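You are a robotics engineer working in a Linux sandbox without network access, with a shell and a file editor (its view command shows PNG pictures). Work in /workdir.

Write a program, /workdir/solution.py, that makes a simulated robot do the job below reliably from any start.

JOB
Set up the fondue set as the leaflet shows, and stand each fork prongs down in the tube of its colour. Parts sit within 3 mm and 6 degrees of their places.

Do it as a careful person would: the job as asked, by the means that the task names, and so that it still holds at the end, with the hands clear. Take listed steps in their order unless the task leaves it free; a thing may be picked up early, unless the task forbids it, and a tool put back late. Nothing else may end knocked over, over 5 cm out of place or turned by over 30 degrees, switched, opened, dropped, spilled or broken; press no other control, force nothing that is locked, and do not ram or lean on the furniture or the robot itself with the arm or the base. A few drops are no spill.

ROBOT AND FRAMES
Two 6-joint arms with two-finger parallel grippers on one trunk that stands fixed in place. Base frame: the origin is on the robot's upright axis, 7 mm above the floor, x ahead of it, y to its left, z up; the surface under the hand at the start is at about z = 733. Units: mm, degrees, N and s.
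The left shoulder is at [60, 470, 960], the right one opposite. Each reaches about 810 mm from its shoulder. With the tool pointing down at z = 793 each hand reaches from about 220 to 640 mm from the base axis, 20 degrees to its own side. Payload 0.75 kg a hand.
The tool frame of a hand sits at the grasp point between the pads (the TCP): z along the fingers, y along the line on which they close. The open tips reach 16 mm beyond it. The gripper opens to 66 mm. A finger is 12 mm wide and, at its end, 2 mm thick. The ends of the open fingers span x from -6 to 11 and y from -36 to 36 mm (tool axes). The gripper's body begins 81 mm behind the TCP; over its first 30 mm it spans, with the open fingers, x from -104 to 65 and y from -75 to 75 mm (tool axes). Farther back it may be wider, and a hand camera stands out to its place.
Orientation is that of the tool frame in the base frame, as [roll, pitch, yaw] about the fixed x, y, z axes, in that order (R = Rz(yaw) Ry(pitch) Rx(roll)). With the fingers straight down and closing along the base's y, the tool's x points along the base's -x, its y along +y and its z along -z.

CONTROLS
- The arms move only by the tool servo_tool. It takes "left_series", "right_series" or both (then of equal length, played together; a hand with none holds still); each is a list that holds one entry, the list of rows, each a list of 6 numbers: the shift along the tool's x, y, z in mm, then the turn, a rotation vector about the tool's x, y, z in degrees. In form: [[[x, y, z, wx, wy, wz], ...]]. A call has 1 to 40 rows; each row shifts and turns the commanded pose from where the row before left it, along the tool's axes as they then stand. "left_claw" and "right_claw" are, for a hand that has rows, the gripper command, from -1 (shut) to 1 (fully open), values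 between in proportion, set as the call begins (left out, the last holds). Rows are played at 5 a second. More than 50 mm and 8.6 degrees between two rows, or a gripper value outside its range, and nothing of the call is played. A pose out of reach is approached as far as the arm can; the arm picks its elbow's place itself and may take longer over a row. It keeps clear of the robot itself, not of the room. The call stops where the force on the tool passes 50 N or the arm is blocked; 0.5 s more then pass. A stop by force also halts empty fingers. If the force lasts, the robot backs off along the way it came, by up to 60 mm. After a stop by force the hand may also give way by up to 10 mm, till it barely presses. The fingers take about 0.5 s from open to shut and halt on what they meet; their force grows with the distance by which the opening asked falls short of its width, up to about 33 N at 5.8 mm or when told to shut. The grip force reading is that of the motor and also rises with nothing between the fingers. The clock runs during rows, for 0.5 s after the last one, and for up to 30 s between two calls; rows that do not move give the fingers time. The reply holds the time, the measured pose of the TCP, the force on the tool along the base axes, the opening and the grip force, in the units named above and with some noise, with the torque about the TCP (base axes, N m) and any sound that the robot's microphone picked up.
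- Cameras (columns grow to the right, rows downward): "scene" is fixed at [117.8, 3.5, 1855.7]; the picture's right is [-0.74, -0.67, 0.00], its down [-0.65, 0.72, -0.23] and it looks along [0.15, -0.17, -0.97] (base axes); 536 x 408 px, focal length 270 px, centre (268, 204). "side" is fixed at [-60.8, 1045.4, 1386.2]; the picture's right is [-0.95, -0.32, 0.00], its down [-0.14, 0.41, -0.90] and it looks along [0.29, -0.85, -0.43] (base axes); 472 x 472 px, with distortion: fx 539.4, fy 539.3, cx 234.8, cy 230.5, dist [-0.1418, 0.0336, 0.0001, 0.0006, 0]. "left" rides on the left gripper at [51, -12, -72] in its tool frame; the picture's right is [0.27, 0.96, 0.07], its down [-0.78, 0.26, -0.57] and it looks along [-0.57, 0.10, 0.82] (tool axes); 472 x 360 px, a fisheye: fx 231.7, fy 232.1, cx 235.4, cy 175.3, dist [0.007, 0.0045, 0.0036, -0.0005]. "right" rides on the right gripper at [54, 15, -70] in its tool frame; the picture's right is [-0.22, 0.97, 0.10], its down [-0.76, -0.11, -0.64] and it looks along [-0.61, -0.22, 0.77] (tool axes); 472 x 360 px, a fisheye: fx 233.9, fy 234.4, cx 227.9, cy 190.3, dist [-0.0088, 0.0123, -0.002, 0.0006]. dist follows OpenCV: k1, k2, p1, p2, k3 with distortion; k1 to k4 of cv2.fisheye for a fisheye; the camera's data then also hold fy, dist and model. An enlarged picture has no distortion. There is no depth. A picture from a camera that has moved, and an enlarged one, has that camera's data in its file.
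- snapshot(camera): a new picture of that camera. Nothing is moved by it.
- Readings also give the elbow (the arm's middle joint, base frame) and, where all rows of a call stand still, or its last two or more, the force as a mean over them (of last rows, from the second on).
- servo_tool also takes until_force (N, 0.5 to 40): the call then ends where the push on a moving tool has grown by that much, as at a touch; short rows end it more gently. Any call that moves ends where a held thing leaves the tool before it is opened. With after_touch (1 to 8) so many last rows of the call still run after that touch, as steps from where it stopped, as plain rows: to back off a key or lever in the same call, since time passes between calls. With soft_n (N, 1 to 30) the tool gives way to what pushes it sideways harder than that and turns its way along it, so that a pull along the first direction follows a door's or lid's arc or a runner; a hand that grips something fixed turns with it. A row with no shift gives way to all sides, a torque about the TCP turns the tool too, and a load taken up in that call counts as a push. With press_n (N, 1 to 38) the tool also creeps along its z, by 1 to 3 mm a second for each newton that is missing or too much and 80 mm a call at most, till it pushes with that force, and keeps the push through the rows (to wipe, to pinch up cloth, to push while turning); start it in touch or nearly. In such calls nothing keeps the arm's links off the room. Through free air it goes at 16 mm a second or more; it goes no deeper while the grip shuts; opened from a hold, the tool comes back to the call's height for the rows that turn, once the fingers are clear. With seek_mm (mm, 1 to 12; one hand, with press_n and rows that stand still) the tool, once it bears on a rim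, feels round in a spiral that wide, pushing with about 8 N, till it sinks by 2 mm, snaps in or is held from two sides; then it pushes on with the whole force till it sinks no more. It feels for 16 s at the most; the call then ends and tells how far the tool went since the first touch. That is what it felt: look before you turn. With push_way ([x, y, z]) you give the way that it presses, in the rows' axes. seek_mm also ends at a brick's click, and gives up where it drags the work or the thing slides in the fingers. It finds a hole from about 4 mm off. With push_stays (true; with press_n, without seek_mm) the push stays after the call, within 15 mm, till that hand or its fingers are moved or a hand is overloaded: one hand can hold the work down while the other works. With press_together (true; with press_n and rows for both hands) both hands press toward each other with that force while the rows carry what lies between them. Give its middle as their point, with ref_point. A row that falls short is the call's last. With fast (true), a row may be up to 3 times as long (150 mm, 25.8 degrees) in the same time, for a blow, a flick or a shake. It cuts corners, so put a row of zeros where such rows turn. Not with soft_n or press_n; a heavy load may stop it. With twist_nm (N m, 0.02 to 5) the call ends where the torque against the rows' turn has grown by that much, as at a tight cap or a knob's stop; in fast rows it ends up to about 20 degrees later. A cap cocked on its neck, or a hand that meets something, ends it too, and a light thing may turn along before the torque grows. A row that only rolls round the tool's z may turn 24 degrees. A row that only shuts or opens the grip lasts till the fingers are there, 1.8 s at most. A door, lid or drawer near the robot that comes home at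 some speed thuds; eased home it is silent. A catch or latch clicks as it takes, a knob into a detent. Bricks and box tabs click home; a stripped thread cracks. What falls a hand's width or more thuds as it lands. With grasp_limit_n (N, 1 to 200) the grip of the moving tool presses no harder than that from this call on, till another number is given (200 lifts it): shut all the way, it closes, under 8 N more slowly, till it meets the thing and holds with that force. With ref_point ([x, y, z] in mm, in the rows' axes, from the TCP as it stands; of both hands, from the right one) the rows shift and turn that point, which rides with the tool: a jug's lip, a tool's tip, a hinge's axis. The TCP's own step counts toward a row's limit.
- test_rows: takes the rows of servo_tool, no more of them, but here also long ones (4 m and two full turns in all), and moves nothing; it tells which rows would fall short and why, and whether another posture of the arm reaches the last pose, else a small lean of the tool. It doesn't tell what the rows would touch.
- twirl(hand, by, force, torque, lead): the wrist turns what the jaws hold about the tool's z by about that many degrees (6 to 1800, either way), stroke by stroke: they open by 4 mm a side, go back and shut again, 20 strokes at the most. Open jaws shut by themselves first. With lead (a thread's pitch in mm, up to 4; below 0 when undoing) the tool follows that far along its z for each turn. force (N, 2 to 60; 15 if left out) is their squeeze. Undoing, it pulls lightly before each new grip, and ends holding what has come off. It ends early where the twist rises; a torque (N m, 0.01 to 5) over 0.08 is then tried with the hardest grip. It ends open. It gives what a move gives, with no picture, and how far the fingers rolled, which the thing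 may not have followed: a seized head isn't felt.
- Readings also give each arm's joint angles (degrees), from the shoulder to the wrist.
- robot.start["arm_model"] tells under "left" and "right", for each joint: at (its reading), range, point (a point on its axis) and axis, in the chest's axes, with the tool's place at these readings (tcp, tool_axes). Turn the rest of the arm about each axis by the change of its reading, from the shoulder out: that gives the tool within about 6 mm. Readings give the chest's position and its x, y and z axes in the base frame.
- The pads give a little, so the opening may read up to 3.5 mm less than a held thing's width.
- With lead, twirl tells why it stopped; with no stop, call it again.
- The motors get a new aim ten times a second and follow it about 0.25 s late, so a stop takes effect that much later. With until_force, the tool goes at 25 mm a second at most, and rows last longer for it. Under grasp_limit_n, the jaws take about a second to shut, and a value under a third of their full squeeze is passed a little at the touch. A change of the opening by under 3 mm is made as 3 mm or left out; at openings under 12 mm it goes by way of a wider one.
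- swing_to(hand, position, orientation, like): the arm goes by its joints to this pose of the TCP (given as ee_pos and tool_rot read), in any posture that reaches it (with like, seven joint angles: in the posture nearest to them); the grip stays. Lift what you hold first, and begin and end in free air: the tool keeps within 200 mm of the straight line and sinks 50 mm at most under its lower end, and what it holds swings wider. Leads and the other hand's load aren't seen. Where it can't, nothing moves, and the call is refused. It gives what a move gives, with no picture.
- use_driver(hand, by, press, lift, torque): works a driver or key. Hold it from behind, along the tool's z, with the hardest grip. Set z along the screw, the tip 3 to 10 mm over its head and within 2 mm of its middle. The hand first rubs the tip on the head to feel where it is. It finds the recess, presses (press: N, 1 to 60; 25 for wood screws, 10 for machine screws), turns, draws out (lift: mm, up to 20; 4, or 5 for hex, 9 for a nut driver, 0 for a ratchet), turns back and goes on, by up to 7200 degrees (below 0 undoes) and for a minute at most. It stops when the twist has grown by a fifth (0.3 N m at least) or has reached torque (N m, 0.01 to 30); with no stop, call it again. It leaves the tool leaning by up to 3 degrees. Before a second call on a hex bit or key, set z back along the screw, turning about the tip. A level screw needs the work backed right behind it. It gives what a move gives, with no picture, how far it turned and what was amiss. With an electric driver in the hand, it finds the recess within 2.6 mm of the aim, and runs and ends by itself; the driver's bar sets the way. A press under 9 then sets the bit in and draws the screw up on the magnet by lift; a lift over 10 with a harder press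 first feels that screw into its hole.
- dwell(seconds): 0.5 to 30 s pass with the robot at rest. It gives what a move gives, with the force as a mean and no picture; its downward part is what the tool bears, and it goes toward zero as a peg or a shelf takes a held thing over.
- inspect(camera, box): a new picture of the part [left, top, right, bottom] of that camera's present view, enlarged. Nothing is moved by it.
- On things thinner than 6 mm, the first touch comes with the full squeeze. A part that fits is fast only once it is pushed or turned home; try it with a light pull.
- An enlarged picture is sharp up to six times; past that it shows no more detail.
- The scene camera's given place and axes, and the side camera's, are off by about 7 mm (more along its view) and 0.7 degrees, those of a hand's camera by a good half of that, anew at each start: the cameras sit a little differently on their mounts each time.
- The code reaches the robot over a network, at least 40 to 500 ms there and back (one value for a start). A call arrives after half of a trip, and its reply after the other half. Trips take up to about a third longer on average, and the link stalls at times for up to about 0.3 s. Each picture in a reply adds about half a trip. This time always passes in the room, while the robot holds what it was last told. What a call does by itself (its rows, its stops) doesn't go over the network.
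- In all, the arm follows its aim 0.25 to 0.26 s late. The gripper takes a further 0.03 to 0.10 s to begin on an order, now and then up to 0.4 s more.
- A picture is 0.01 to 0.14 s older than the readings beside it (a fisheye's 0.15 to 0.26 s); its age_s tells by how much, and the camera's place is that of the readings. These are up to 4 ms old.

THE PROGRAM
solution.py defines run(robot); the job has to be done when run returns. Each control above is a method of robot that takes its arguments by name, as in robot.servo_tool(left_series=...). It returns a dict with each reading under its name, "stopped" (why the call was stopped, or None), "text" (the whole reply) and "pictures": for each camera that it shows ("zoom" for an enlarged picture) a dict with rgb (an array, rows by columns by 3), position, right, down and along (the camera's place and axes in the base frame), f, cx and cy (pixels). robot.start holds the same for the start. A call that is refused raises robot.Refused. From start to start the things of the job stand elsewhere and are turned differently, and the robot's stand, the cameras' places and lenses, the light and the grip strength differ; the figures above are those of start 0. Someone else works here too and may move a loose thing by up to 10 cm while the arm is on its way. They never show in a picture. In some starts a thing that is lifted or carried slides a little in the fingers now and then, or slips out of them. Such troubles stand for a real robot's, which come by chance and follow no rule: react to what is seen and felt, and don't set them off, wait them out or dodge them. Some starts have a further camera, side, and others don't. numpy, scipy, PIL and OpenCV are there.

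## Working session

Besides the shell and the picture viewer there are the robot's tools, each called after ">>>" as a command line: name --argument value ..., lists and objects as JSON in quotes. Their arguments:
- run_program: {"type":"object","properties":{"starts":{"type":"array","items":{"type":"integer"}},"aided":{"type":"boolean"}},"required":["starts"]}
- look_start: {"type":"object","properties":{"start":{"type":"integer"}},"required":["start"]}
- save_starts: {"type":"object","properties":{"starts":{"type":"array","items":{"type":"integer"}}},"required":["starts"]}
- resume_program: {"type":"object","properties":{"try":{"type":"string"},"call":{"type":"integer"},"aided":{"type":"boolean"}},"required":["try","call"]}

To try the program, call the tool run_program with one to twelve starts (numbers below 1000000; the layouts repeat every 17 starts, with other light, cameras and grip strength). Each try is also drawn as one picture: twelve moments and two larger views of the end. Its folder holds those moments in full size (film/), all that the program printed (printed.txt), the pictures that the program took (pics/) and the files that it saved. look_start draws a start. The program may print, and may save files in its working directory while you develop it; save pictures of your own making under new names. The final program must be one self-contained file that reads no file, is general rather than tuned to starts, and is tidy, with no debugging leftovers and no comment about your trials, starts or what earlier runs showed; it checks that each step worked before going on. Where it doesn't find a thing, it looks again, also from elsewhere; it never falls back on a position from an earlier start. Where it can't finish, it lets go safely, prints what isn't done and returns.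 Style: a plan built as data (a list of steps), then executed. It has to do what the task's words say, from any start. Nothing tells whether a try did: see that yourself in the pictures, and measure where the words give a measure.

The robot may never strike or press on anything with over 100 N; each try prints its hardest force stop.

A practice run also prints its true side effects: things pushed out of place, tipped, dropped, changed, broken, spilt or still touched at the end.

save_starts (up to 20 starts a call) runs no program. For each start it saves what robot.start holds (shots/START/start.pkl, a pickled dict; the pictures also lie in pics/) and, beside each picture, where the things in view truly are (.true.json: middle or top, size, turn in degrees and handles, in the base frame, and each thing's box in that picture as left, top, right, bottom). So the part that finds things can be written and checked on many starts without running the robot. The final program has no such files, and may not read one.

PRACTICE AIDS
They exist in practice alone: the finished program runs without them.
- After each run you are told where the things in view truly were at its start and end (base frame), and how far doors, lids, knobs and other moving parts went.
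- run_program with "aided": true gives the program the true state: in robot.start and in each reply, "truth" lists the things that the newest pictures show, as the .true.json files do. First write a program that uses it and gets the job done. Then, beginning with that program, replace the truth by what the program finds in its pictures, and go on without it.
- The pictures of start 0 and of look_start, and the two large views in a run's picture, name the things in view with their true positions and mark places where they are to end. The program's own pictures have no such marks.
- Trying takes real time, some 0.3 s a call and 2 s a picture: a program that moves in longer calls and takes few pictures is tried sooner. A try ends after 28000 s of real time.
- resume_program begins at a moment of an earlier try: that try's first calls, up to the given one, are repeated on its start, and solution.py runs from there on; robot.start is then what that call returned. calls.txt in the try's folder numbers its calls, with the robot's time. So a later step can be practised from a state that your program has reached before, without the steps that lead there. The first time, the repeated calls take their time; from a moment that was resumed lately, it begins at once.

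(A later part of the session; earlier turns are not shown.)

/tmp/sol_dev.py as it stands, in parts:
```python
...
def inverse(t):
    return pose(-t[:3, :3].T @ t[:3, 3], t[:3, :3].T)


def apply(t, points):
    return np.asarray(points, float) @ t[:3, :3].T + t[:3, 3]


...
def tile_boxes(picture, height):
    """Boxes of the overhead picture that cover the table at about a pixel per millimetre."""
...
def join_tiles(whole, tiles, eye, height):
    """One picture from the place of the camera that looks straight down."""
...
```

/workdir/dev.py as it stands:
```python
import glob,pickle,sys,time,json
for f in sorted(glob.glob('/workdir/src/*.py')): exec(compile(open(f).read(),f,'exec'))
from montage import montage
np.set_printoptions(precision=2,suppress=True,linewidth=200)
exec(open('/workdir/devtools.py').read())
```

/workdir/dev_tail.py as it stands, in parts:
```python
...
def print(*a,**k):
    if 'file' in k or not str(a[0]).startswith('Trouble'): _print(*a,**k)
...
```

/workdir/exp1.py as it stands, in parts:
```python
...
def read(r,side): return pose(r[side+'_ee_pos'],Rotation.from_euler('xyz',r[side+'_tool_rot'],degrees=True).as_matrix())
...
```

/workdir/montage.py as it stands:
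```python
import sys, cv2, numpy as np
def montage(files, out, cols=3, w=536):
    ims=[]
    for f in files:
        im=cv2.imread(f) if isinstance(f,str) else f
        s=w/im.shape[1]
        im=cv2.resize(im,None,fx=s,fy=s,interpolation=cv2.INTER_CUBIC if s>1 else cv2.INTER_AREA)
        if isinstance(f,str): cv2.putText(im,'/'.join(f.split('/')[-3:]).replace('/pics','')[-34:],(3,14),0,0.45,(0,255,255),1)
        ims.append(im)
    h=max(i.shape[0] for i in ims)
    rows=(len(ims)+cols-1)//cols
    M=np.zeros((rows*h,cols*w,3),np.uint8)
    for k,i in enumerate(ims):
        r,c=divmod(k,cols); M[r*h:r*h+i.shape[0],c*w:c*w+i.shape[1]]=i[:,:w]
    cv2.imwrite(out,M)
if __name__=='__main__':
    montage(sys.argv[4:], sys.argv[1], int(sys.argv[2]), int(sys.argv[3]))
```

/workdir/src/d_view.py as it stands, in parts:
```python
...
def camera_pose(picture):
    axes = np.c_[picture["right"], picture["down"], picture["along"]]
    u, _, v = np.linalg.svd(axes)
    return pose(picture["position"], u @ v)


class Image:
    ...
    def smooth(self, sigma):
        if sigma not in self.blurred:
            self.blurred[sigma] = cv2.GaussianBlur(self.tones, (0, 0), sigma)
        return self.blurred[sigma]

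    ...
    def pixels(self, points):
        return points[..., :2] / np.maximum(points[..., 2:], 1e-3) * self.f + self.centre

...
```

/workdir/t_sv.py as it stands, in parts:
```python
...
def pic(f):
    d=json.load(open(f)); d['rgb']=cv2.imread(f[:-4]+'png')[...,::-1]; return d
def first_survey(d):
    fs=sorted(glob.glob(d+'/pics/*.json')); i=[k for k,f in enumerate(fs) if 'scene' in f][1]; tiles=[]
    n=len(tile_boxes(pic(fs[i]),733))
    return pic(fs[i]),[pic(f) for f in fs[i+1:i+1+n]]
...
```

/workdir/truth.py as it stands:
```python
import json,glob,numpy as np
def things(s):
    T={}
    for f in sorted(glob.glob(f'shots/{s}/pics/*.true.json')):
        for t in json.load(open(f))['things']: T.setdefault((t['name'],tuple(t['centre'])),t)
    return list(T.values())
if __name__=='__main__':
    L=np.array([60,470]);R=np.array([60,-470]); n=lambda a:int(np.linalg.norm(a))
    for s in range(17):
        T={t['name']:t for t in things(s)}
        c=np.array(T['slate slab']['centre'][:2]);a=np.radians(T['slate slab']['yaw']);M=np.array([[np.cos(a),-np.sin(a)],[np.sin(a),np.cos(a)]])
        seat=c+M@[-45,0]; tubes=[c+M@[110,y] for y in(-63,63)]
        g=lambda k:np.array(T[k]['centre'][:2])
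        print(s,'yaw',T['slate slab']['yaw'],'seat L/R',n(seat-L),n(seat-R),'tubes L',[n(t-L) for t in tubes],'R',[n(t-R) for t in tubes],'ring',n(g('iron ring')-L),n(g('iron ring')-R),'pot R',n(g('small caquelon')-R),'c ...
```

```bash
cd /workdir && cat src/i_plan.py
```

```text
# ---------------------------------------------------------------------------
# Planning: grasps, places to set a thing down, routes and viewpoints
# ---------------------------------------------------------------------------

AMPLE = 45.0        # more room than this doesn't count
HOVER = 45.0        # how high over a grasp the hand comes and goes
RELEASE = 12.0      # how far the fingers open to let go
REACH = 703.0       # how far from a shoulder the slab's seat may lie
ELBOW_ROOM = 12.0   # how much more room the other arm is given than things are


def room(obstacles, points, radii=0.0):
    """For each row of points, the least room between them and the obstacles (shapes with their poses)."""
    spots, radii = points.reshape(-1, 3), np.broadcast_to(radii, points.shape[:-1]).ravel()
    least, columns = np.full(len(spots), AMPLE), np.ascontiguousarray(spots.T)
    for shape, place in obstacles:
        corners, near = apply(place, shape.corners), np.ones(len(spots), bool)
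        for values, low, high in zip(columns, corners.min(0) - AMPLE, corners.max(0) + AMPLE):
            near &= (values + radii > low) & (values - radii < high)
        if near.any():
            least[near] = np.minimum(least[near], shape.distance(apply(inverse(place), spots[near])) - radii[near])
    return least.reshape(points.shape[:-1]).min(-1)


def crowding(spare):
    return 2.5 * (1 - np.minimum(spare / 14, 1)) ** 2


def cheapest_few(costs, count):
    """The flat indices of the lowest costs, as far as these are finite."""
    return np.argsort(costs, None)[:min(count, np.isfinite(costs).sum())]


def carried(poses, points):
    """The points as they lie for each of the poses."""
    return points @ poses[:, :3, :3].transpose(0, 2, 1) + poses[:, None, :3, 3]


@dataclass
class Move:
    """One pick and place. The thing is gripped as if it were turned by spin, which leaves it as it was."""
    cost: float
    arm: Arm
    grasp: Grasp
    spin: np.ndarray
    spot: np.ndarray        # where it is set down for another grasp, if it can't go to its place at once
    track: tuple = ()       # the places that it passes, if it is dragged there


class Planner:
    def __init__(self, world):
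        self.world = world
        self.ground = None

    def mark_ground(self):
        """Notes the outline round the things as they first lie: within it there is surely table."""
        points = np.vstack([apply(inverse(self.world.table.pose) @ thing.pose, thing.kind.points)
                            for thing in self.world.others() if thing is not self.world.leaflet])
        self.ground = cv2.convexHull(points[:, :2].astype(np.float32))

    def obstacles(self, apart=None):
        return [(thing.shape, thing.pose) for thing in self.world.others(apart)]

    def clearance(self, arm, tools, opening, apart=None, load=None):
        """The room that the arm, with a load at its pose in the hand, has to things and to the table."""
        points, radii = hand_points(round(opening))
        if load:
            points = np.vstack([points, apply(load.local, load.kind.points)])
            radii = np.pad(radii, (0, len(load.kind.points)))
        points, links = carried(tools, points), arm.links_at(tools)
        things, other = self.obstacles(apart), self.world.other_arm(arm).claim()
        around = np.min([room(things + [(MOUNT, HERE)], points, radii), room(things, links, ARM_RADIUS),
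                         room(other, points, radii + ELBOW_ROOM), room(other, links, ARM_RADIUS + ELBOW_ROOM)], 0)
        return around, (points[..., 2] - radii).min(1) - self.world.table.pose[2, 3]

    @staticmethod
    def effort(arm, tools, rise, mass, slack=0.0):
        """The strain at poses of the tool and at a height over them; fingers that don't close level add to it."""
        low, high = arm.joints_for(tools), arm.joints_for(shift(z=rise) @ tools)
        return (np.maximum(strain(low, slack), strain(high, slack + 2))
                + burden(low, mass) + 15 * tools[..., 2, 1] ** 2)

    def grasp_costs(self, arm, thing, place, costs, rise=HOVER):
        """Adds to the cost of each grasp its cost at a place, in one row for each spin."""
        kind = thing.kind
        tools = place @ kind.turns[:, None] @ kind.grips
        costs = costs + self.effort(arm, tools, rise, kind.mass)
        costs[costs > np.sort(costs, 0)[:12][-1]] = np.inf
        openings = np.array([grasp.opening for grasp in kind.grasps])
        for opening in np.unique(openings):
            chosen = np.isfinite(costs) & (openings == opening)
            if chosen.any():
                around, over = self.clearance(arm, tools[chosen], opening, thing)
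                around = np.minimum(around, self.clearance(arm, shift(z=rise) @ tools[chosen], opening, thing)[0] - 5)
                points, radii = hand_points(round(opening))
                own = room([(kind.shape, place)], carried(tools[chosen], points), radii)
                costs[chosen] += np.where((around > 0.2) & (over > -2) & (own > 1),
                                          crowding(around) - 0.7 * np.minimum(over, 0), np.inf)
        return costs

    @staticmethod
    def blindness(arm, kind):
        """For each grasp, a cost for how little of the held part the hand's camera sees, and how nearly edge on."""
        places = np.linalg.inv(kind.grips)
        if kind.slender:
            return 25.0 * ~arm.faces(places[:, :3, 3])
        eye = arm.camera.local[:3, 3]
        shares = np.array([(arm.faces(points) & ~whole_fingers(round(grasp.width)).hides(points, eye)).mean()
                           for grasp, points in zip(kind.grasps, carried(places, thin_out(kind.points, 10)))])
        elevations = unit(carried(kind.grips, eye[None])[:, 0] - kind.points[:, 2].max() * UP)[:, 2]
        return 4 * (1 - shares / shares.max()) ** 2 + 7 * kind.level * np.maximum(1 - elevations / 0.42, 0) ** 2

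    def move_for(self, thing, target, rise, shunned=()):
        """The best way to bring a thing to its target, or else to a place from which that can be done."""
        kind, picks, puts, moves = thing.kind, {}, {}, []
        own = np.array([grasp.cost + 1.5 * sum(grasp is other for other in shunned) for grasp in kind.grasps])
        for arm in self.world.arms:
            picks[arm] = self.grasp_costs(arm, thing, thing.pose, own)
            puts[arm] = self.grasp_costs(arm, thing, target, self.blindness(arm, kind), rise).min(0)
            moves.append(self.cheapest(arm, kind, picks[arm] + puts[arm]))
        if min(move.cost for move in moves) > 6:
            starts, ends = {arm: picks[arm].min(0) for arm in picks}, {arm: puts[arm] + own for arm in puts}
            lies_flat = kind.thin and thing.parent is self.world.table and thing.local[2, 3] < 4
            for spot in self.spots(thing, (starts, ends), 32 if lies_flat else 8):
                onward = 4 + self.onward_cost(thing, spot, ends)
                for arm, costs in picks.items():
                    usable = np.where(np.isfinite(starts[arm]), onward, np.inf)
                    downs = self.grasp_costs(arm, thing, shift(z=5 * kind.thin) @ spot, usable)
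                    moves.append(self.cheapest(arm, kind, costs + downs.min(0), spot))
                    if lies_flat and tilt_of(spot) > 3:
                        moves += itertools.islice(self.drags(arm, thing, spot, costs[:, None] + downs - RISKY), 1)
        best = min(moves, key=lambda move: move.cost)
        if np.isinf(best.cost):
            if thing.parent is self.world.table:
                thing.missed.append(thing.middle)
            raise Trouble(f"there is no way to grip the {thing.name} and to put it in its place")
        return best

    def onward_cost(self, thing, spot, ends):
        """The mean cost of taking a thing on from a spot, near which it will come to lie."""
        costs = [min(self.grasp_costs(arm, thing, shift(x, y) @ spot @ turn(2, yaw), ends[arm]).min() for arm in ends)
                 for x, y, yaw in ((0, 0, 0), (2, 2, 2), (-2, -2, 2), (2, -2, -2), (-2, 2, -2))]
        return np.minimum(costs, costs[0] + 15).mean()

    @staticmethod
    def raised(kind, grasp):
        """A grasp of a flat, round thing, turned about the far edge until the near one is well off the table."""
        x, y, _ = apply(grasp.at, TIPS)
        hinge = turn(2, math.degrees(math.atan2(y, x))) @ shift(kind.points[:, 0].min())
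        return hinge @ turn(1, -16) @ inverse(hinge) @ grasp.at

    def drags(self, arm, thing, spot, costs):
        """The ways, best first, to drag a raised thing to where it is propped up; costs are for each pair of spins."""
        kind = thing.kind
        firsts, lasts = (place @ kind.turns[:, None] @ kind.grips for place in (thing.pose, spot))
        ways, heights = lasts - firsts[:, None], lasts[..., 2, :3] @ TIPS + lasts[..., 2, 3]
        costs = costs + np.linalg.norm(ways[..., 3], axis=-1) / 80 + 2 * np.linalg.norm(ways[..., 1], axis=-1) ** 2
        costs[:, (heights < spot[2, 3] + 1) | [grasp.firm for grasp in kind.grasps]] = np.inf
        for bow, index in itertools.product((0, 60, -60, 130, -130), cheapest_few(costs, 6)):
            first, last, k = np.unravel_index(index, costs.shape)
            grasp, start, place = kind.grasps[k], thing.pose @ kind.turns[first], spot @ kind.turns[last]
            end = flat(*place[:2, 3], start[2, 3], yaw_of(place))
            track = (shift(*bow * unit(np.cross((end - start)[:3, 3], UP))) @ blend(start, end, 0.5), end)
            corners = np.array([start, *track]) @ self.raised(kind, grasp)
            tools = np.array([blend(a, b, share) for a, b in zip(corners, corners[1:]) for share in np.r_[1:9] / 8])
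            if (arm.allows(arm.joints_for(tools)).all()
                    and room(self.obstacles(thing), carried(tools @ inverse(grasp.at), kind.points[::4])).min() > 3
                    and self.clearance(arm, tools, grasp.width, thing)[0].min() > 3):
                yield Move(costs[first, last, k] + abs(bow) / 60, arm, grasp, kind.turns[first], place, track)

    def slab_move(self):
        """A move that slides the slab nearer, if it lies beyond reach."""
        slab, arms = self.world.slab, self.world.arms
        places = np.array([HERE, *(polar(45, angle) for angle in range(0, 360, 10))]) @ slab.pose
        reaches = np.min([np.linalg.norm((places @ SEAT - arm.shoulder)[:, :2, 3], axis=1) for arm in arms], 0)
        if reaches[0] < REACH:
            return None
        around = [(thing.shape, thing.pose) for thing in self.world.others(slab) if thing.parent is not slab]
        spot = places[np.argmin(reaches / 10 + crowding(room(around, carried(places, SLAB.points))))]
        return self.slide_for(slab, spot)

    def slide_for(self, thing, spot):
        """The best way, if there is one, to slide a thing to a spot that is close by."""
        own = np.array([grasp.cost for grasp in thing.kind.grasps])
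        best = min((self.cheapest(arm, thing.kind, self.grasp_costs(arm, thing, thing.pose, own), spot)
                    for arm in self.world.arms), key=lambda move: move.cost)
        return best if np.isfinite(best.cost) else None

    @staticmethod
    def cheapest(arm, kind, costs, spot=None):
        spin, k = np.unravel_index(costs.argmin(), costs.shape)
        return Move(costs[spin, k], arm, kind.grasps[k], kind.turns[spin], spot)

    def flat_places(self, thing, width):
        """Poses in which a thing lies on the table."""
        kind, rest, corners = thing.kind, thing.rest, self.ground[:, 0]
        period, middle = kind.period if tilt_of(rest) < 45 else 360, apply(rest, kind.shape.middle)
        grid = map(np.arange, corners.min(0), corners.max(0), (15 if width > 50 else 25, 25))
        return [self.world.table.pose @ flat(x, y, 0, yaw) @ shift(*-middle[:2]) @ rest
                for x, y in itertools.product(*grid)
                if cv2.pointPolygonTest(self.ground, (float(x), float(y)), True) > 0.12 * width + 8
                for yaw in np.arange(0, period or 1, 20)]

    @staticmethod
    def propped_places(kind, width, prop, corner):
        """Poses in which a thin round thing leans on a block's edge or corner, so that fingers can reach below it."""
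        (*extent, height), radius, outline, places = corner, width / 2, kind.points[:, :2], []
        for middle in itertools.product(range(-240, 241, 10), repeat=2):
            if 13 < radius - norm(np.maximum(np.abs(middle) - extent, 0)) < 36:
                borne = outline[(np.abs(outline + middle) < extent).all(1)]
                x, y = -unit(borne.mean(0))
                slope = height / (radius - (borne @ (x, y)).max())
                at = flat(*middle, radius * slope, math.degrees(math.atan2(y, x))) @ turn(1, math.degrees(slope))
                places += [prop.pose @ at @ turn(2, yaw) for yaw in np.arange(0, kind.period, 12)]
        return places

    def free_places(self, thing):
        """Poses in which a thing can be set down, and a cost for how tight or awkward each one is."""
        world, kind, corners, found = self.world, thing.kind, self.ground[:, 0], []
        width, points = np.ptp(apply(thing.rest, kind.points)[:, :2], axis=0).min(), thin_out(kind.points, 15)
        inward = unit(np.diff(corners, axis=0, append=corners[:1])[:, ::-1] * [-1, 1])
        choices = [(self.flat_places(thing, width), None, RISKY * kind.thin)]
        choices += [(self.propped_places(kind, width, prop, corner), prop, cost)
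                    for prop, corner, cost in ((world.slab, SLAB_CORNER, 0), (world.block, BLOCK_CORNER, 6))
                    if kind.thin and prop.located]
        for choice, prop, cost in choices:
            beside = [(other.shape, other.pose) for other in world.others(thing) if other is not prop] + [(MOUNT, HERE)]
            for places in np.array_split(np.reshape(choice, (-1, 4, 4)), len(choice) // 500 + 1):
                outlines = carried(places, points)
                overhang = ((corners * inward).sum(1) - outlines[..., :2] @ inward.T).max((1, 2), initial=0)
                space = room(beside, outlines)
                if prop:
                    space = np.minimum(space, room(self.obstacles(thing), outlines + 20 * UP))
                costs = cost + 2 * (1 - space / AMPLE) ** 2 + (overhang / 35) ** 2
                keep = (space > 12) & (overhang < 0.3 * width + 4)
                found.append((places[keep], costs[keep]))
        return [np.concatenate(column) for column in zip(*found)]

    def spots(self, thing, moves, count):
        """Free places that promise easy moves, each move given as the costs of the grasps for each arm."""
        kind, (places, bounds) = thing.kind, self.free_places(thing)
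        grips = kind.turns[:, None] @ kind.grips
        lying = thing.rest @ grips
        spins, grasps = np.nonzero((lying[..., 2, 2] < -0.3) & (np.abs(lying[..., 2, 1]) < 0.1))
        for move in moves:
            least = np.full(len(places), np.inf)
            for arm, costs in move.items():
                usable = np.isin(grasps, cheapest_few(costs, 16))
                for spin, grasp in zip(spins[usable], grasps[usable]):
                    efforts = self.effort(arm, places @ grips[spin, grasp], HOVER, kind.mass)
                    least = np.minimum(least, costs[grasp] + efforts)
            bounds += least

        def rule_out(place, distance):
            ways = np.linalg.norm(places - place, axis=1)
            bounds[ways[:, 3] + 41 * np.linalg.norm(ways[:, :3], axis=1) < distance] = np.inf

        for place in thing.pose @ kind.turns:
            rule_out(place, 10)
        chosen = []
        while len(chosen) < count and np.isfinite(bounds).any():
            chosen.append(places[bounds.argmin()])
            rule_out(chosen[-1], 45)
        return chosen

    def place_for(self, arm, places, rise, costs=0.0):
        """The place, among these, to which the hand best brings what it holds."""
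        tools = places @ inverse(arm.held.local)
        costs = costs + self.effort(arm, tools, rise, arm.held.kind.mass, 4)
        best = cheapest_few(costs, 80)
        if len(best):
            around, over = self.clearance(arm, tools[best], min(arm.opening + RELEASE, WIDEST), arm.held)
            costs = np.where((around > -3) & (over > -14), costs[best] + crowding(around) - np.minimum(over, 0) / 3,
                             np.inf)
            if np.isfinite(costs.min()):
                return places[best[costs.argmin()]]
        raise Trouble(f"the {arm.held.name} can't be put down the way it is held")

    def hoist(self, arm):
        """The corners of the way on which a hand lifts what it has just gripped. If that is nearly
        too much for the shoulder, the hand is drawn in as soon as the load is off its support."""
        start, thing = arm.hand.pose, arm.held
        low = shift(z=12) @ start
        draws = np.array([shift(*polar(-distance, arm.joints[0] + angle)[:3, 3])
                          for distance in (15, 30, 40) for angle in (0, -25, 25, -50, 50)])
        spare = np.minimum(*[self.clearance(arm, (HERE + share * (draws - HERE)) @ low, arm.opening, thing, thing)[0]
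                             for share in (0.5, 1)])
        costs = burden(arm.joints_for(draws @ low), arm.mass) + np.linalg.norm(draws[:, :3, 3], axis=1) / 25
        costs += np.where(spare > 4, crowding(spare), np.inf)
        if costs.min() > burden(arm.joints, arm.mass):
            return [shift(z=HOVER) @ start]
        draw = draws[costs.argmin()]
        return [low, draw @ low, draw @ shift(z=HOVER) @ start]

    @staticmethod
    def ways(arm, goal, shares):
        """Rows of poses from the hand to the goal: by the joints, or for a level load turning about the upright."""
        start = arm.hand.pose
        path = arm.joints + shares[:, None] * (arm.joints_for(goal) - arm.joints)
        found = [np.array([arm.tool_at(q) for q in path])]
        if arm.held and arm.held.kind.level:
            x, y, z = (np.array([start[:3, 3], goal[:3, 3]]) - arm.shoulder[:3, 3]).T
            first, last = np.c_[np.hypot(x, y), np.degrees(np.arctan2(y, x)), z]
            twist = yaw_of(goal @ inverse(start))
            for angle in (twist - math.copysign(360, twist), twist):
                found.insert(0, np.array([
                    pose((arm.shoulder @ polar(*(first + share * (last - first))))[:3, 3],
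                         (turn(2, share * angle) @ blend(start, turn(2, -twist) @ goal, share))[:3, :3])
                    for share in shares]))
        return found

    def doubt(self, arm):
        """By how many millimetres the hand may be off against the things."""
        return math.sqrt(np.trace(self.world.belief.doubt(arm.hand, self.world.slab)[:3, :3]))

    def route(self, arm, goal):
        """Joint readings, one for each row, that lead the hand and its load to the goal with room to spare."""
        steps, wanted, tried = np.linspace(0, 1, 31), min(20 + 1.5 * self.doubt(arm), AMPLE - 1), []
        timings = [t ** 2 * (3 - 2 * t) for t in (steps, np.clip(1.6 * steps - 0.35, 0, 1))]
        for way in (way for shares in timings for way in self.ways(arm, goal, shares)):
            outward = unit((way[:, :3, 3] - arm.shoulder[:3, 3]) * [1, 1, 0])
            for rise, draw in sorted(itertools.product((0, 25, 55, 95, 150, 220, 300), (0, 60, 140)), key=sum):
                tools = way.copy()
                tools[:, :3, 3] += np.sin(np.pi * steps)[:, None] * (rise * UP - draw * outward)
                path = arm.joints_for(tools)
                if not arm.allows(path).all() or np.abs(np.diff(path, axis=0)).max() > 30:
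                    continue
                spare = np.minimum(*self.clearance(arm, tools, max(arm.opening, arm.claw), arm.held, arm.held))
                away = np.linalg.norm(tools[:, None, :3, 3] - tools[[0, -1], :3, 3], axis=2)
                need = np.minimum((spare[[0, -1]] - 1.5 + 0.25 * away).min(1), wanted)
                if (spare >= need).all():
                    return self.paced(arm, tools, path)
                tried.append(((spare - np.minimum(need, 6)).min(), len(tried), tools, path))
        if not tried or max(tried)[0] < 0:
            raise NoWay(f"the {arm.side} arm finds no free way")
        return self.paced(arm, *max(tried)[2:])

    @staticmethod
    def paced(arm, tools, path):
        gaps = np.array([gap(a, b) for a, b in zip(tools, tools[1:])])
        efforts = np.max([gaps[:, 0], 5.5 * gaps[:, 1], 4.5 * np.abs(np.diff(path, axis=0)).max(1)], 0) / arm.pace
        marks = np.r_[0, np.cumsum(efforts + 1e-6)]
        return np.transpose([np.interp(eased(int(marks[-1]) + 1) * marks[-1], marks, q) for q in path.T])

    def viewpoints(self, arm, points, distances, seen_from=(), apart=None, along=np.zeros(3)):
        """Poses of the hand from which its camera sees the points. The best come first: those that are
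        unlike the ones it has had, and that look along a given line."""
        aim = shift(*points.mean(0))
        tools = np.array([aim @ turn(2, heading) @ turn(1, 180 - lean) @ turn(2, roll) @ shift(20, 0, -distance)
                          for lean in (10, 25, 40, 55, 68) for heading in range(0, 360, 20)
                          for roll in range(-120, 121, 40) for distance in distances])
        joints = arm.joints_for(tools)
        costs = strain(joints) + burden(joints, 0) + np.abs(joints - arm.joints).max(1) / 150
        costs += np.linalg.norm(tools[:, :3, 3] - aim[:3, 3], axis=1) / 150
        costs += 8 * (1 - abs(tools[:, :3, 2] @ along)) ** 2
        for other in seen_from:
            costs += 4 * np.exp(-np.linalg.norm((joints - other) * [1, 1, 1, 1, 1.5, 0.6], axis=1) / 50)
        best = cheapest_few(costs, 150)
        if not len(best):
            return []
        spare = np.minimum(*self.clearance(arm, shift(z=-1.5 * self.doubt(arm)) @ tools[best], arm.claw))
        best, obstacles = best[spare > 30][:60], self.obstacles(apart) + self.world.other_arm(arm).body()
        for k in best:
            eye = (tools[k] @ arm.camera.local)[:3, 3]
            hidden = [shape.hides(apply(inverse(at), points), apply(inverse(at), eye)) for shape, at in obstacles]
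            costs[k] += 8 * np.any(hidden, 0).mean()
        return tools[best[np.argsort(costs[best])]]
```

```bash
cd /workdir && cat > t_172.py <<'E'
import sys
argv=sys.argv; __name__='x'
exec(open('t_sv.py').read())
from montage import montage
d=argv[1]; cx,cy=float(argv[2]),float(argv[3]); ims=[]
fs=sorted(glob.glob(d+'/pics/*.json'),key=lambda f:int(os.path.basename(f).split('_')[0]))
for n in argv[4:]:
    i=next(k for k,f in enumerate(fs) if os.path.basename(f).startswith('%03d_scene'%int(n)))
    whole=pic(fs[i]); m=len(tile_boxes(whole,733)); cam=camera_pose(whole)
    im=join_tiles(whole,[pic(f) for f in fs[i+1:i+1+m]],cam,733)
    p=im.pixels(apply(inverse(cam@im.turned),np.array([[cx,cy,760.]])))[0].astype(int); r=150
    rgb=im.rgb if hasattr(im,'rgb') else None
    a=im.smooth(0.5); a=np.exp(a) if a.max()<8 else a; a=a[p[1]-r:p[1]+r,p[0]-r:p[0]+r]; a=(255*(a/np.percentile(a,99)).clip(0,1)**.8).astype(np.uint8)[...,::-1].copy()
    cv2.putText(a,n,(3,14),0,.5,(0,255,255),1); ims.append(a)
montage(ims,'m.png',3,420)
E
python3 t_172.py runs/070_start172 540 0 530 781 817 833 931 1028 && sed -n '488,900p' runs/070_start172/calls.txt | awk '{k=$4; if(k!=p){printf "%s@%d:%s ",$1,$2,substr(k,1,3)}; p=k}' | fold -w 200 | head -20
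```

```text
488@765:sna 489@765:ins 498@777:ser 499@778:dwe 500@779:ins 501@787:ser 503@797:dwe 504@797:ins 505@801:ser 507@803:dwe 508@803:ins 509@806:ser 514@813:dwe 515@813:ins 516@816:ser 518@822:dwe 519@822:
ins 523@827:ser 525@829:dwe 526@829:ins 529@833:ser 537@844:dwe 538@844:ins 541@848:ser 543@851:dwe 544@851:ins 547@854:ser 551@859:dwe 552@859:ins 555@863:ser 556@864:dwe 557@864:ins 560@867:ser 565@
873:dwe 566@873:ins 569@877:ser 570@879:dwe 571@879:ins 574@882:ser 579@888:dwe 580@888:ins 583@892:ser 584@893:dwe 585@893:ins 588@897:ser 592@902:dwe 593@902:ins 596@906:ser 597@907:dwe 598@907:ins 
601@910:ser 613@923:dwe 614@923:ins 617@927:ser 625@935:dwe 626@935:ins 629@938:ser 641@951:dwe 642@951:ins 645@955:ser 646@956:dwe 647@957:ins 650@960:ser 656@968:dwe 657@968:ins 660@972:ser 662@974:
dwe 663@975:ins 666@978:ser 670@984:dwe 671@984:ins 674@987:ser 675@989:dwe 676@989:ins 679@992:ser 692@1006:dwe 693@1006:ins 696@1011:ser 699@1014:dwe 700@1014:ins 703@1017:ser 712@1028:dwe 713@1028:
ins 716@1032:ser 719@1047:dwe 720@1047:ins 722@1050:ser 729@1059:dwe 730@1059:ins 731@1068:ser 733@1070:sna 734@1070:ins 743@1083:ser 744@1084:dwe 745@1084:ins 746@1094:ser 748@1099:dwe 749@1099:ins 7
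50@1102:ser 752@1104:dwe 753@1104:ins 754@1107:ser 764@1120:dwe 765@1120:ins 766@1129:ser 768@1133:sna 769@1133:ins 778@1147:ser 780@1151:dwe 781@1151:ins 782@1160:ser 784@1163:sna 785@1163:ins 794@11
77:ser 796@1180:dwe 797@1180:ins 798@1184:ser 800@1186:dwe 801@1186:ins 802@1188:ser 809@1198:dwe 810@1198:ins 811@1208:ser 814@1215:dwe 815@1215:ins 819@1220:ser 822@1225:dwe 823@1225:ins 826@1229:se
r 837@1241:dwe 838@1241:ins 841@1244:ser 848@1253:dwe 849@1253:ins 852@1256:ser 859@1265:dwe 860@1265:ins 863@1268:ser 869@1275:dwe 870@1275:ins 873@1278:ser 875@1282:dwe 876@1282:ins 878@1289:ser 880
@1297:sna 881@1297:ins 890@1311:ser 892@1314:dwe 893@1314:ins 894@1323:ser 897@1333:dwe 898@1333:ins 899@1337:ser 
```

View /workdir/m.png

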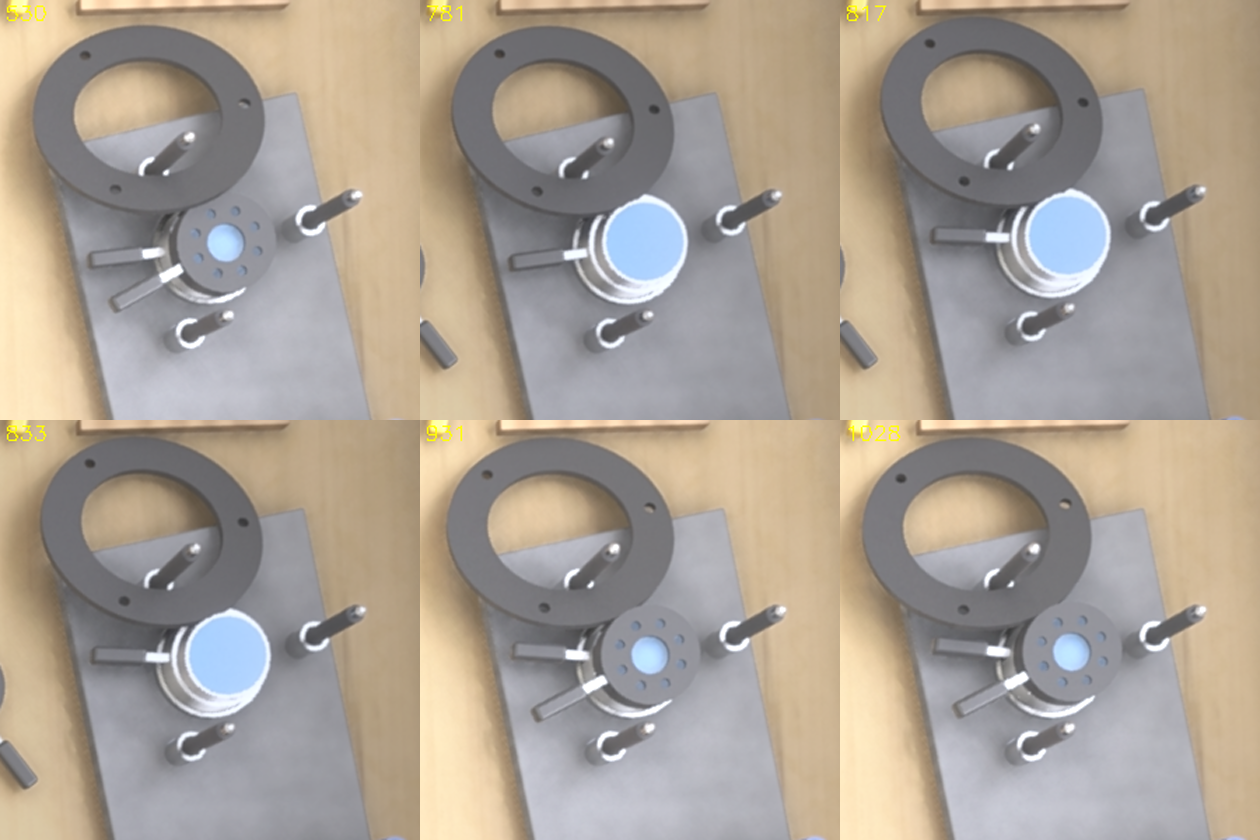

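```bash
cd /workdir && cat > chk.py <<'E'
import sys,numpy as np
# per line: start, slab x y yaw, cup x y yaw, tin x y, cover x y yaw, ring x y yaw, pot x y yaw
w=lambda a,p=360:(a+p/2)%p-p/2
for l in sys.stdin:
    v=[float(x) for x in l.split()]; s,(x,y,a)=v[0],v[1:4]; c,n=np.cos(np.radians(a)),np.sin(np.radians(a))
    def e(px,py,t): dx,dy=px-x,py-y; return np.hypot(c*dx+n*dy-t[0],-n*dx+c*dy-t[1])
    print('%d cup %.1f/%+.0f tin %.1f cover %.1f/%+.0f ring %.1f/%+.0f pot %.1f/%+.0f'%(s,e(*v[4:6],(-52,-26)),w(v[6]-a+15),e(*v[7:9],(-45,0)),e(*v[9:11],(-38,-26)),w(v[11]-a-15),e(*v[12:14],(-45,0)),w(v[14]-a,120),e(*v[15:17],(-84.3,0)),w(v[17]-a)))
E
python3 chk.py <<'E'
164 603 -80 -89 577 -28 -105 603 -35 577 -43 -74 602 -36 -89 602 4 -89
165 593 -117 -89 566 -66 -104 592 -73 566 -80 -73 592 -72 152 592 -33 -88
166 582 -120 -106 571 -63 -122 593 -78 566 -79 -90 595 -77 -106 606 -38 -106
167 536 -56 -168 582 -20 176 580 -47 568 -22 -154 581 -46 -168 620 -39 -169
168 555 -43 -91 530 10 -108 557 2 530 -5 -75 555 1 150 556 40 -91
169 549 -128 -108 540 -70 -123 562 -85 536 -84 -93 563 -84 132 575 -48 -108
170 468 -141 60 465 -199 45 446 -180 473 -186 75 445 -179 -60 425 -212 59
171 549 -80 -78 512 -36 -93 539 -37 515 -49 -63 539 -37 42 531 2 -77
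172 562 -80 -79 527 -32 -101 552 -37 502 -59 -78 554 -35 -79 547 3 -79
173 547 -91 177 601 -69 159 591 -94 585 -67 -168 592 -94 177 632 -97 176
E
python3 t_172.py runs/070_start172 540 -20 1153 1213 1610 && cp m.png m1.png; ls runs/070_start167/pics | grep scene.png | sort -n | tr '\n' ' '; grep snapshot runs/070_start167/calls.txt | awk '{printf "%s@%s ",$1,$2}'
```

```text
164 cup 1.0/-1 tin 0.8 cover 0.9/+0 ring 1.0/+0 pot 0.6/+0
165 cup 0.5/+0 tin 1.0 cover 0.6/+1 ring 0.2/+1 pot 0.6/+1
166 cup 0.4/-1 tin 1.9 cover 3.1/+1 ring 0.6/+0 pot 1.2/+0
167 cup 0.6/-1 tin 0.4 cover 0.7/-1 ring 1.2/+0 pot 1.6/-1
168 cup 0.6/-2 tin 1.2 cover 0.6/+1 ring 1.3/+1 pot 1.4/+0
169 cup 0.6/+0 tin 0.9 cover 0.2/+0 ring 1.2/+0 pot 0.2/+0
170 cup 0.5/+0 tin 0.5 cover 1.7/+0 ring 1.1/+0 pot 2.2/-1
171 cup 1.6/+0 tin 1.2 cover 1.0/+0 ring 1.2/+0 pot 0.7/+1
172 cup 2.0/-7 tin 1.8 cover 29.5/-14 ring 1.0/+0 pot 1.1/+0
173 cup 1.4/-3 tin 1.1 cover 1.3/+0 ring 0.6/+0 pot 1.8/-1
000_scene.png 004_scene.png 069_scene.png 143_scene.png 206_scene.png 314_scene.png 374_scene.png 436_scene.png 494_scene.png 525_scene.png 555_scene.png 580_scene.png 604_scene.png 629_scene.png 737_scene.png 802_scene.png 876_scene.png 948_scene.png 1054_scene.png 1159_scene.png 3@6.3 53@126.4 118@238.9 175@341.5 275@534.4 332@654.7 392@762.9 448@863.5 478@925.0 507@982.5 531@1036.7 555@1089.6 580@1144.1 685@1365.0 749@1488.4 822@1622.5 893@1760.0 997@1973.0 1101@2185.0 
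```

View /workdir/m1.png

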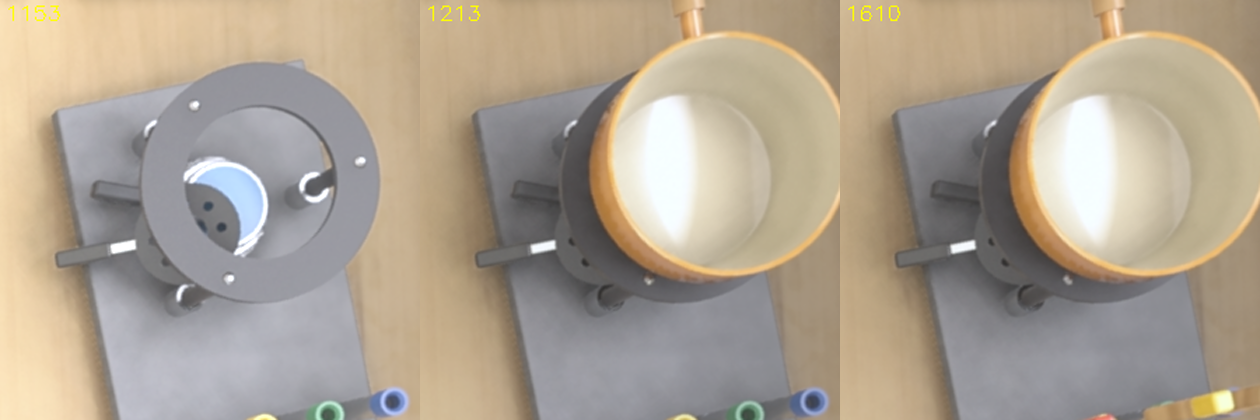

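```bash
cd /workdir && sed -i 's/r=150/r=int(os.environ.get("RR",150))/' t_172.py && RR=200 python3 t_172.py runs/070_start167 520 70 494 525 555 580 604 629 && sed -n '448,690p' runs/070_start167/calls.txt | awk '{k=$4; if(k!=p && k!="inspect"){printf "%s:%s ",$1,substr(k,1,3)}; p=k}' | fold -w 200 | head -20; grep -n -i "ring" -B1 -A3 src/c_parts.py | head -120
```

```text
448:sna 458:ser 459:dwe 462:ser 464:dwe 467:ser 471:dwe 474:ser 475:swi 476:ser 478:sna 488:ser 489:dwe 492:ser 497:dwe 500:ser 507:sna 517:ser 518:dwe 520:ser 522:dwe 525:ser 531:sna 541:ser 542:dwe 
544:ser 546:dwe 549:ser 555:sna 565:ser 566:dwe 568:ser 570:dwe 573:ser 580:sna 590:ser 591:dwe 593:ser 595:dwe 598:ser 605:dwe 608:swi 609:ser 610:dwe 613:ser 622:dwe 625:ser 628:dwe 631:ser 633:dwe 
636:ser 641:dwe 644:ser 647:dwe 652:ser 655:dwe 659:ser 664:dwe 668:ser 672:dwe 676:ser 678:dwe 682:ser 685:sna 87-
88:def ring_pinches():
89:    """Grasps across the ring's band. Firm ones reach below it. Where it lies flat, only the fingers' tips
90-    can bite, with one corner if they lean, and that corner is brought onto the x axis."""
91-    firm, weak = (pinches((64, 0, 2.5), X_AXIS, -UP, 28, 42, depth, FAR_LEANS) for depth in (8, 3.9))
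92-    return firm + [replace(g, at=turn(2, np.clip(12 * g.at[1, 2], -4, 4)) @ g.at, cost=RISKY + 10 * g.cost, firm=False)
--
148-
149:RING = Kind("iron ring", Shape(
150-    Round(HERE, 0, 5, 78, bore=50), *[Round(polar(66, a), 4, 5, 4, edges="top") for a in (90, 210, 330)]),
151-    period=120, mass=0.13, lookalikes=twists(range(-58, 60, 4)), thin=True,
152:    grasps=all_round(ring_pinches(), (-15, 15, 45, 75)))
153-
154-POT = Kind("caquelon", Shape(
155-    Round(HERE, 0, 7.3, 57, 60.7, edges="bottom flank"),
```

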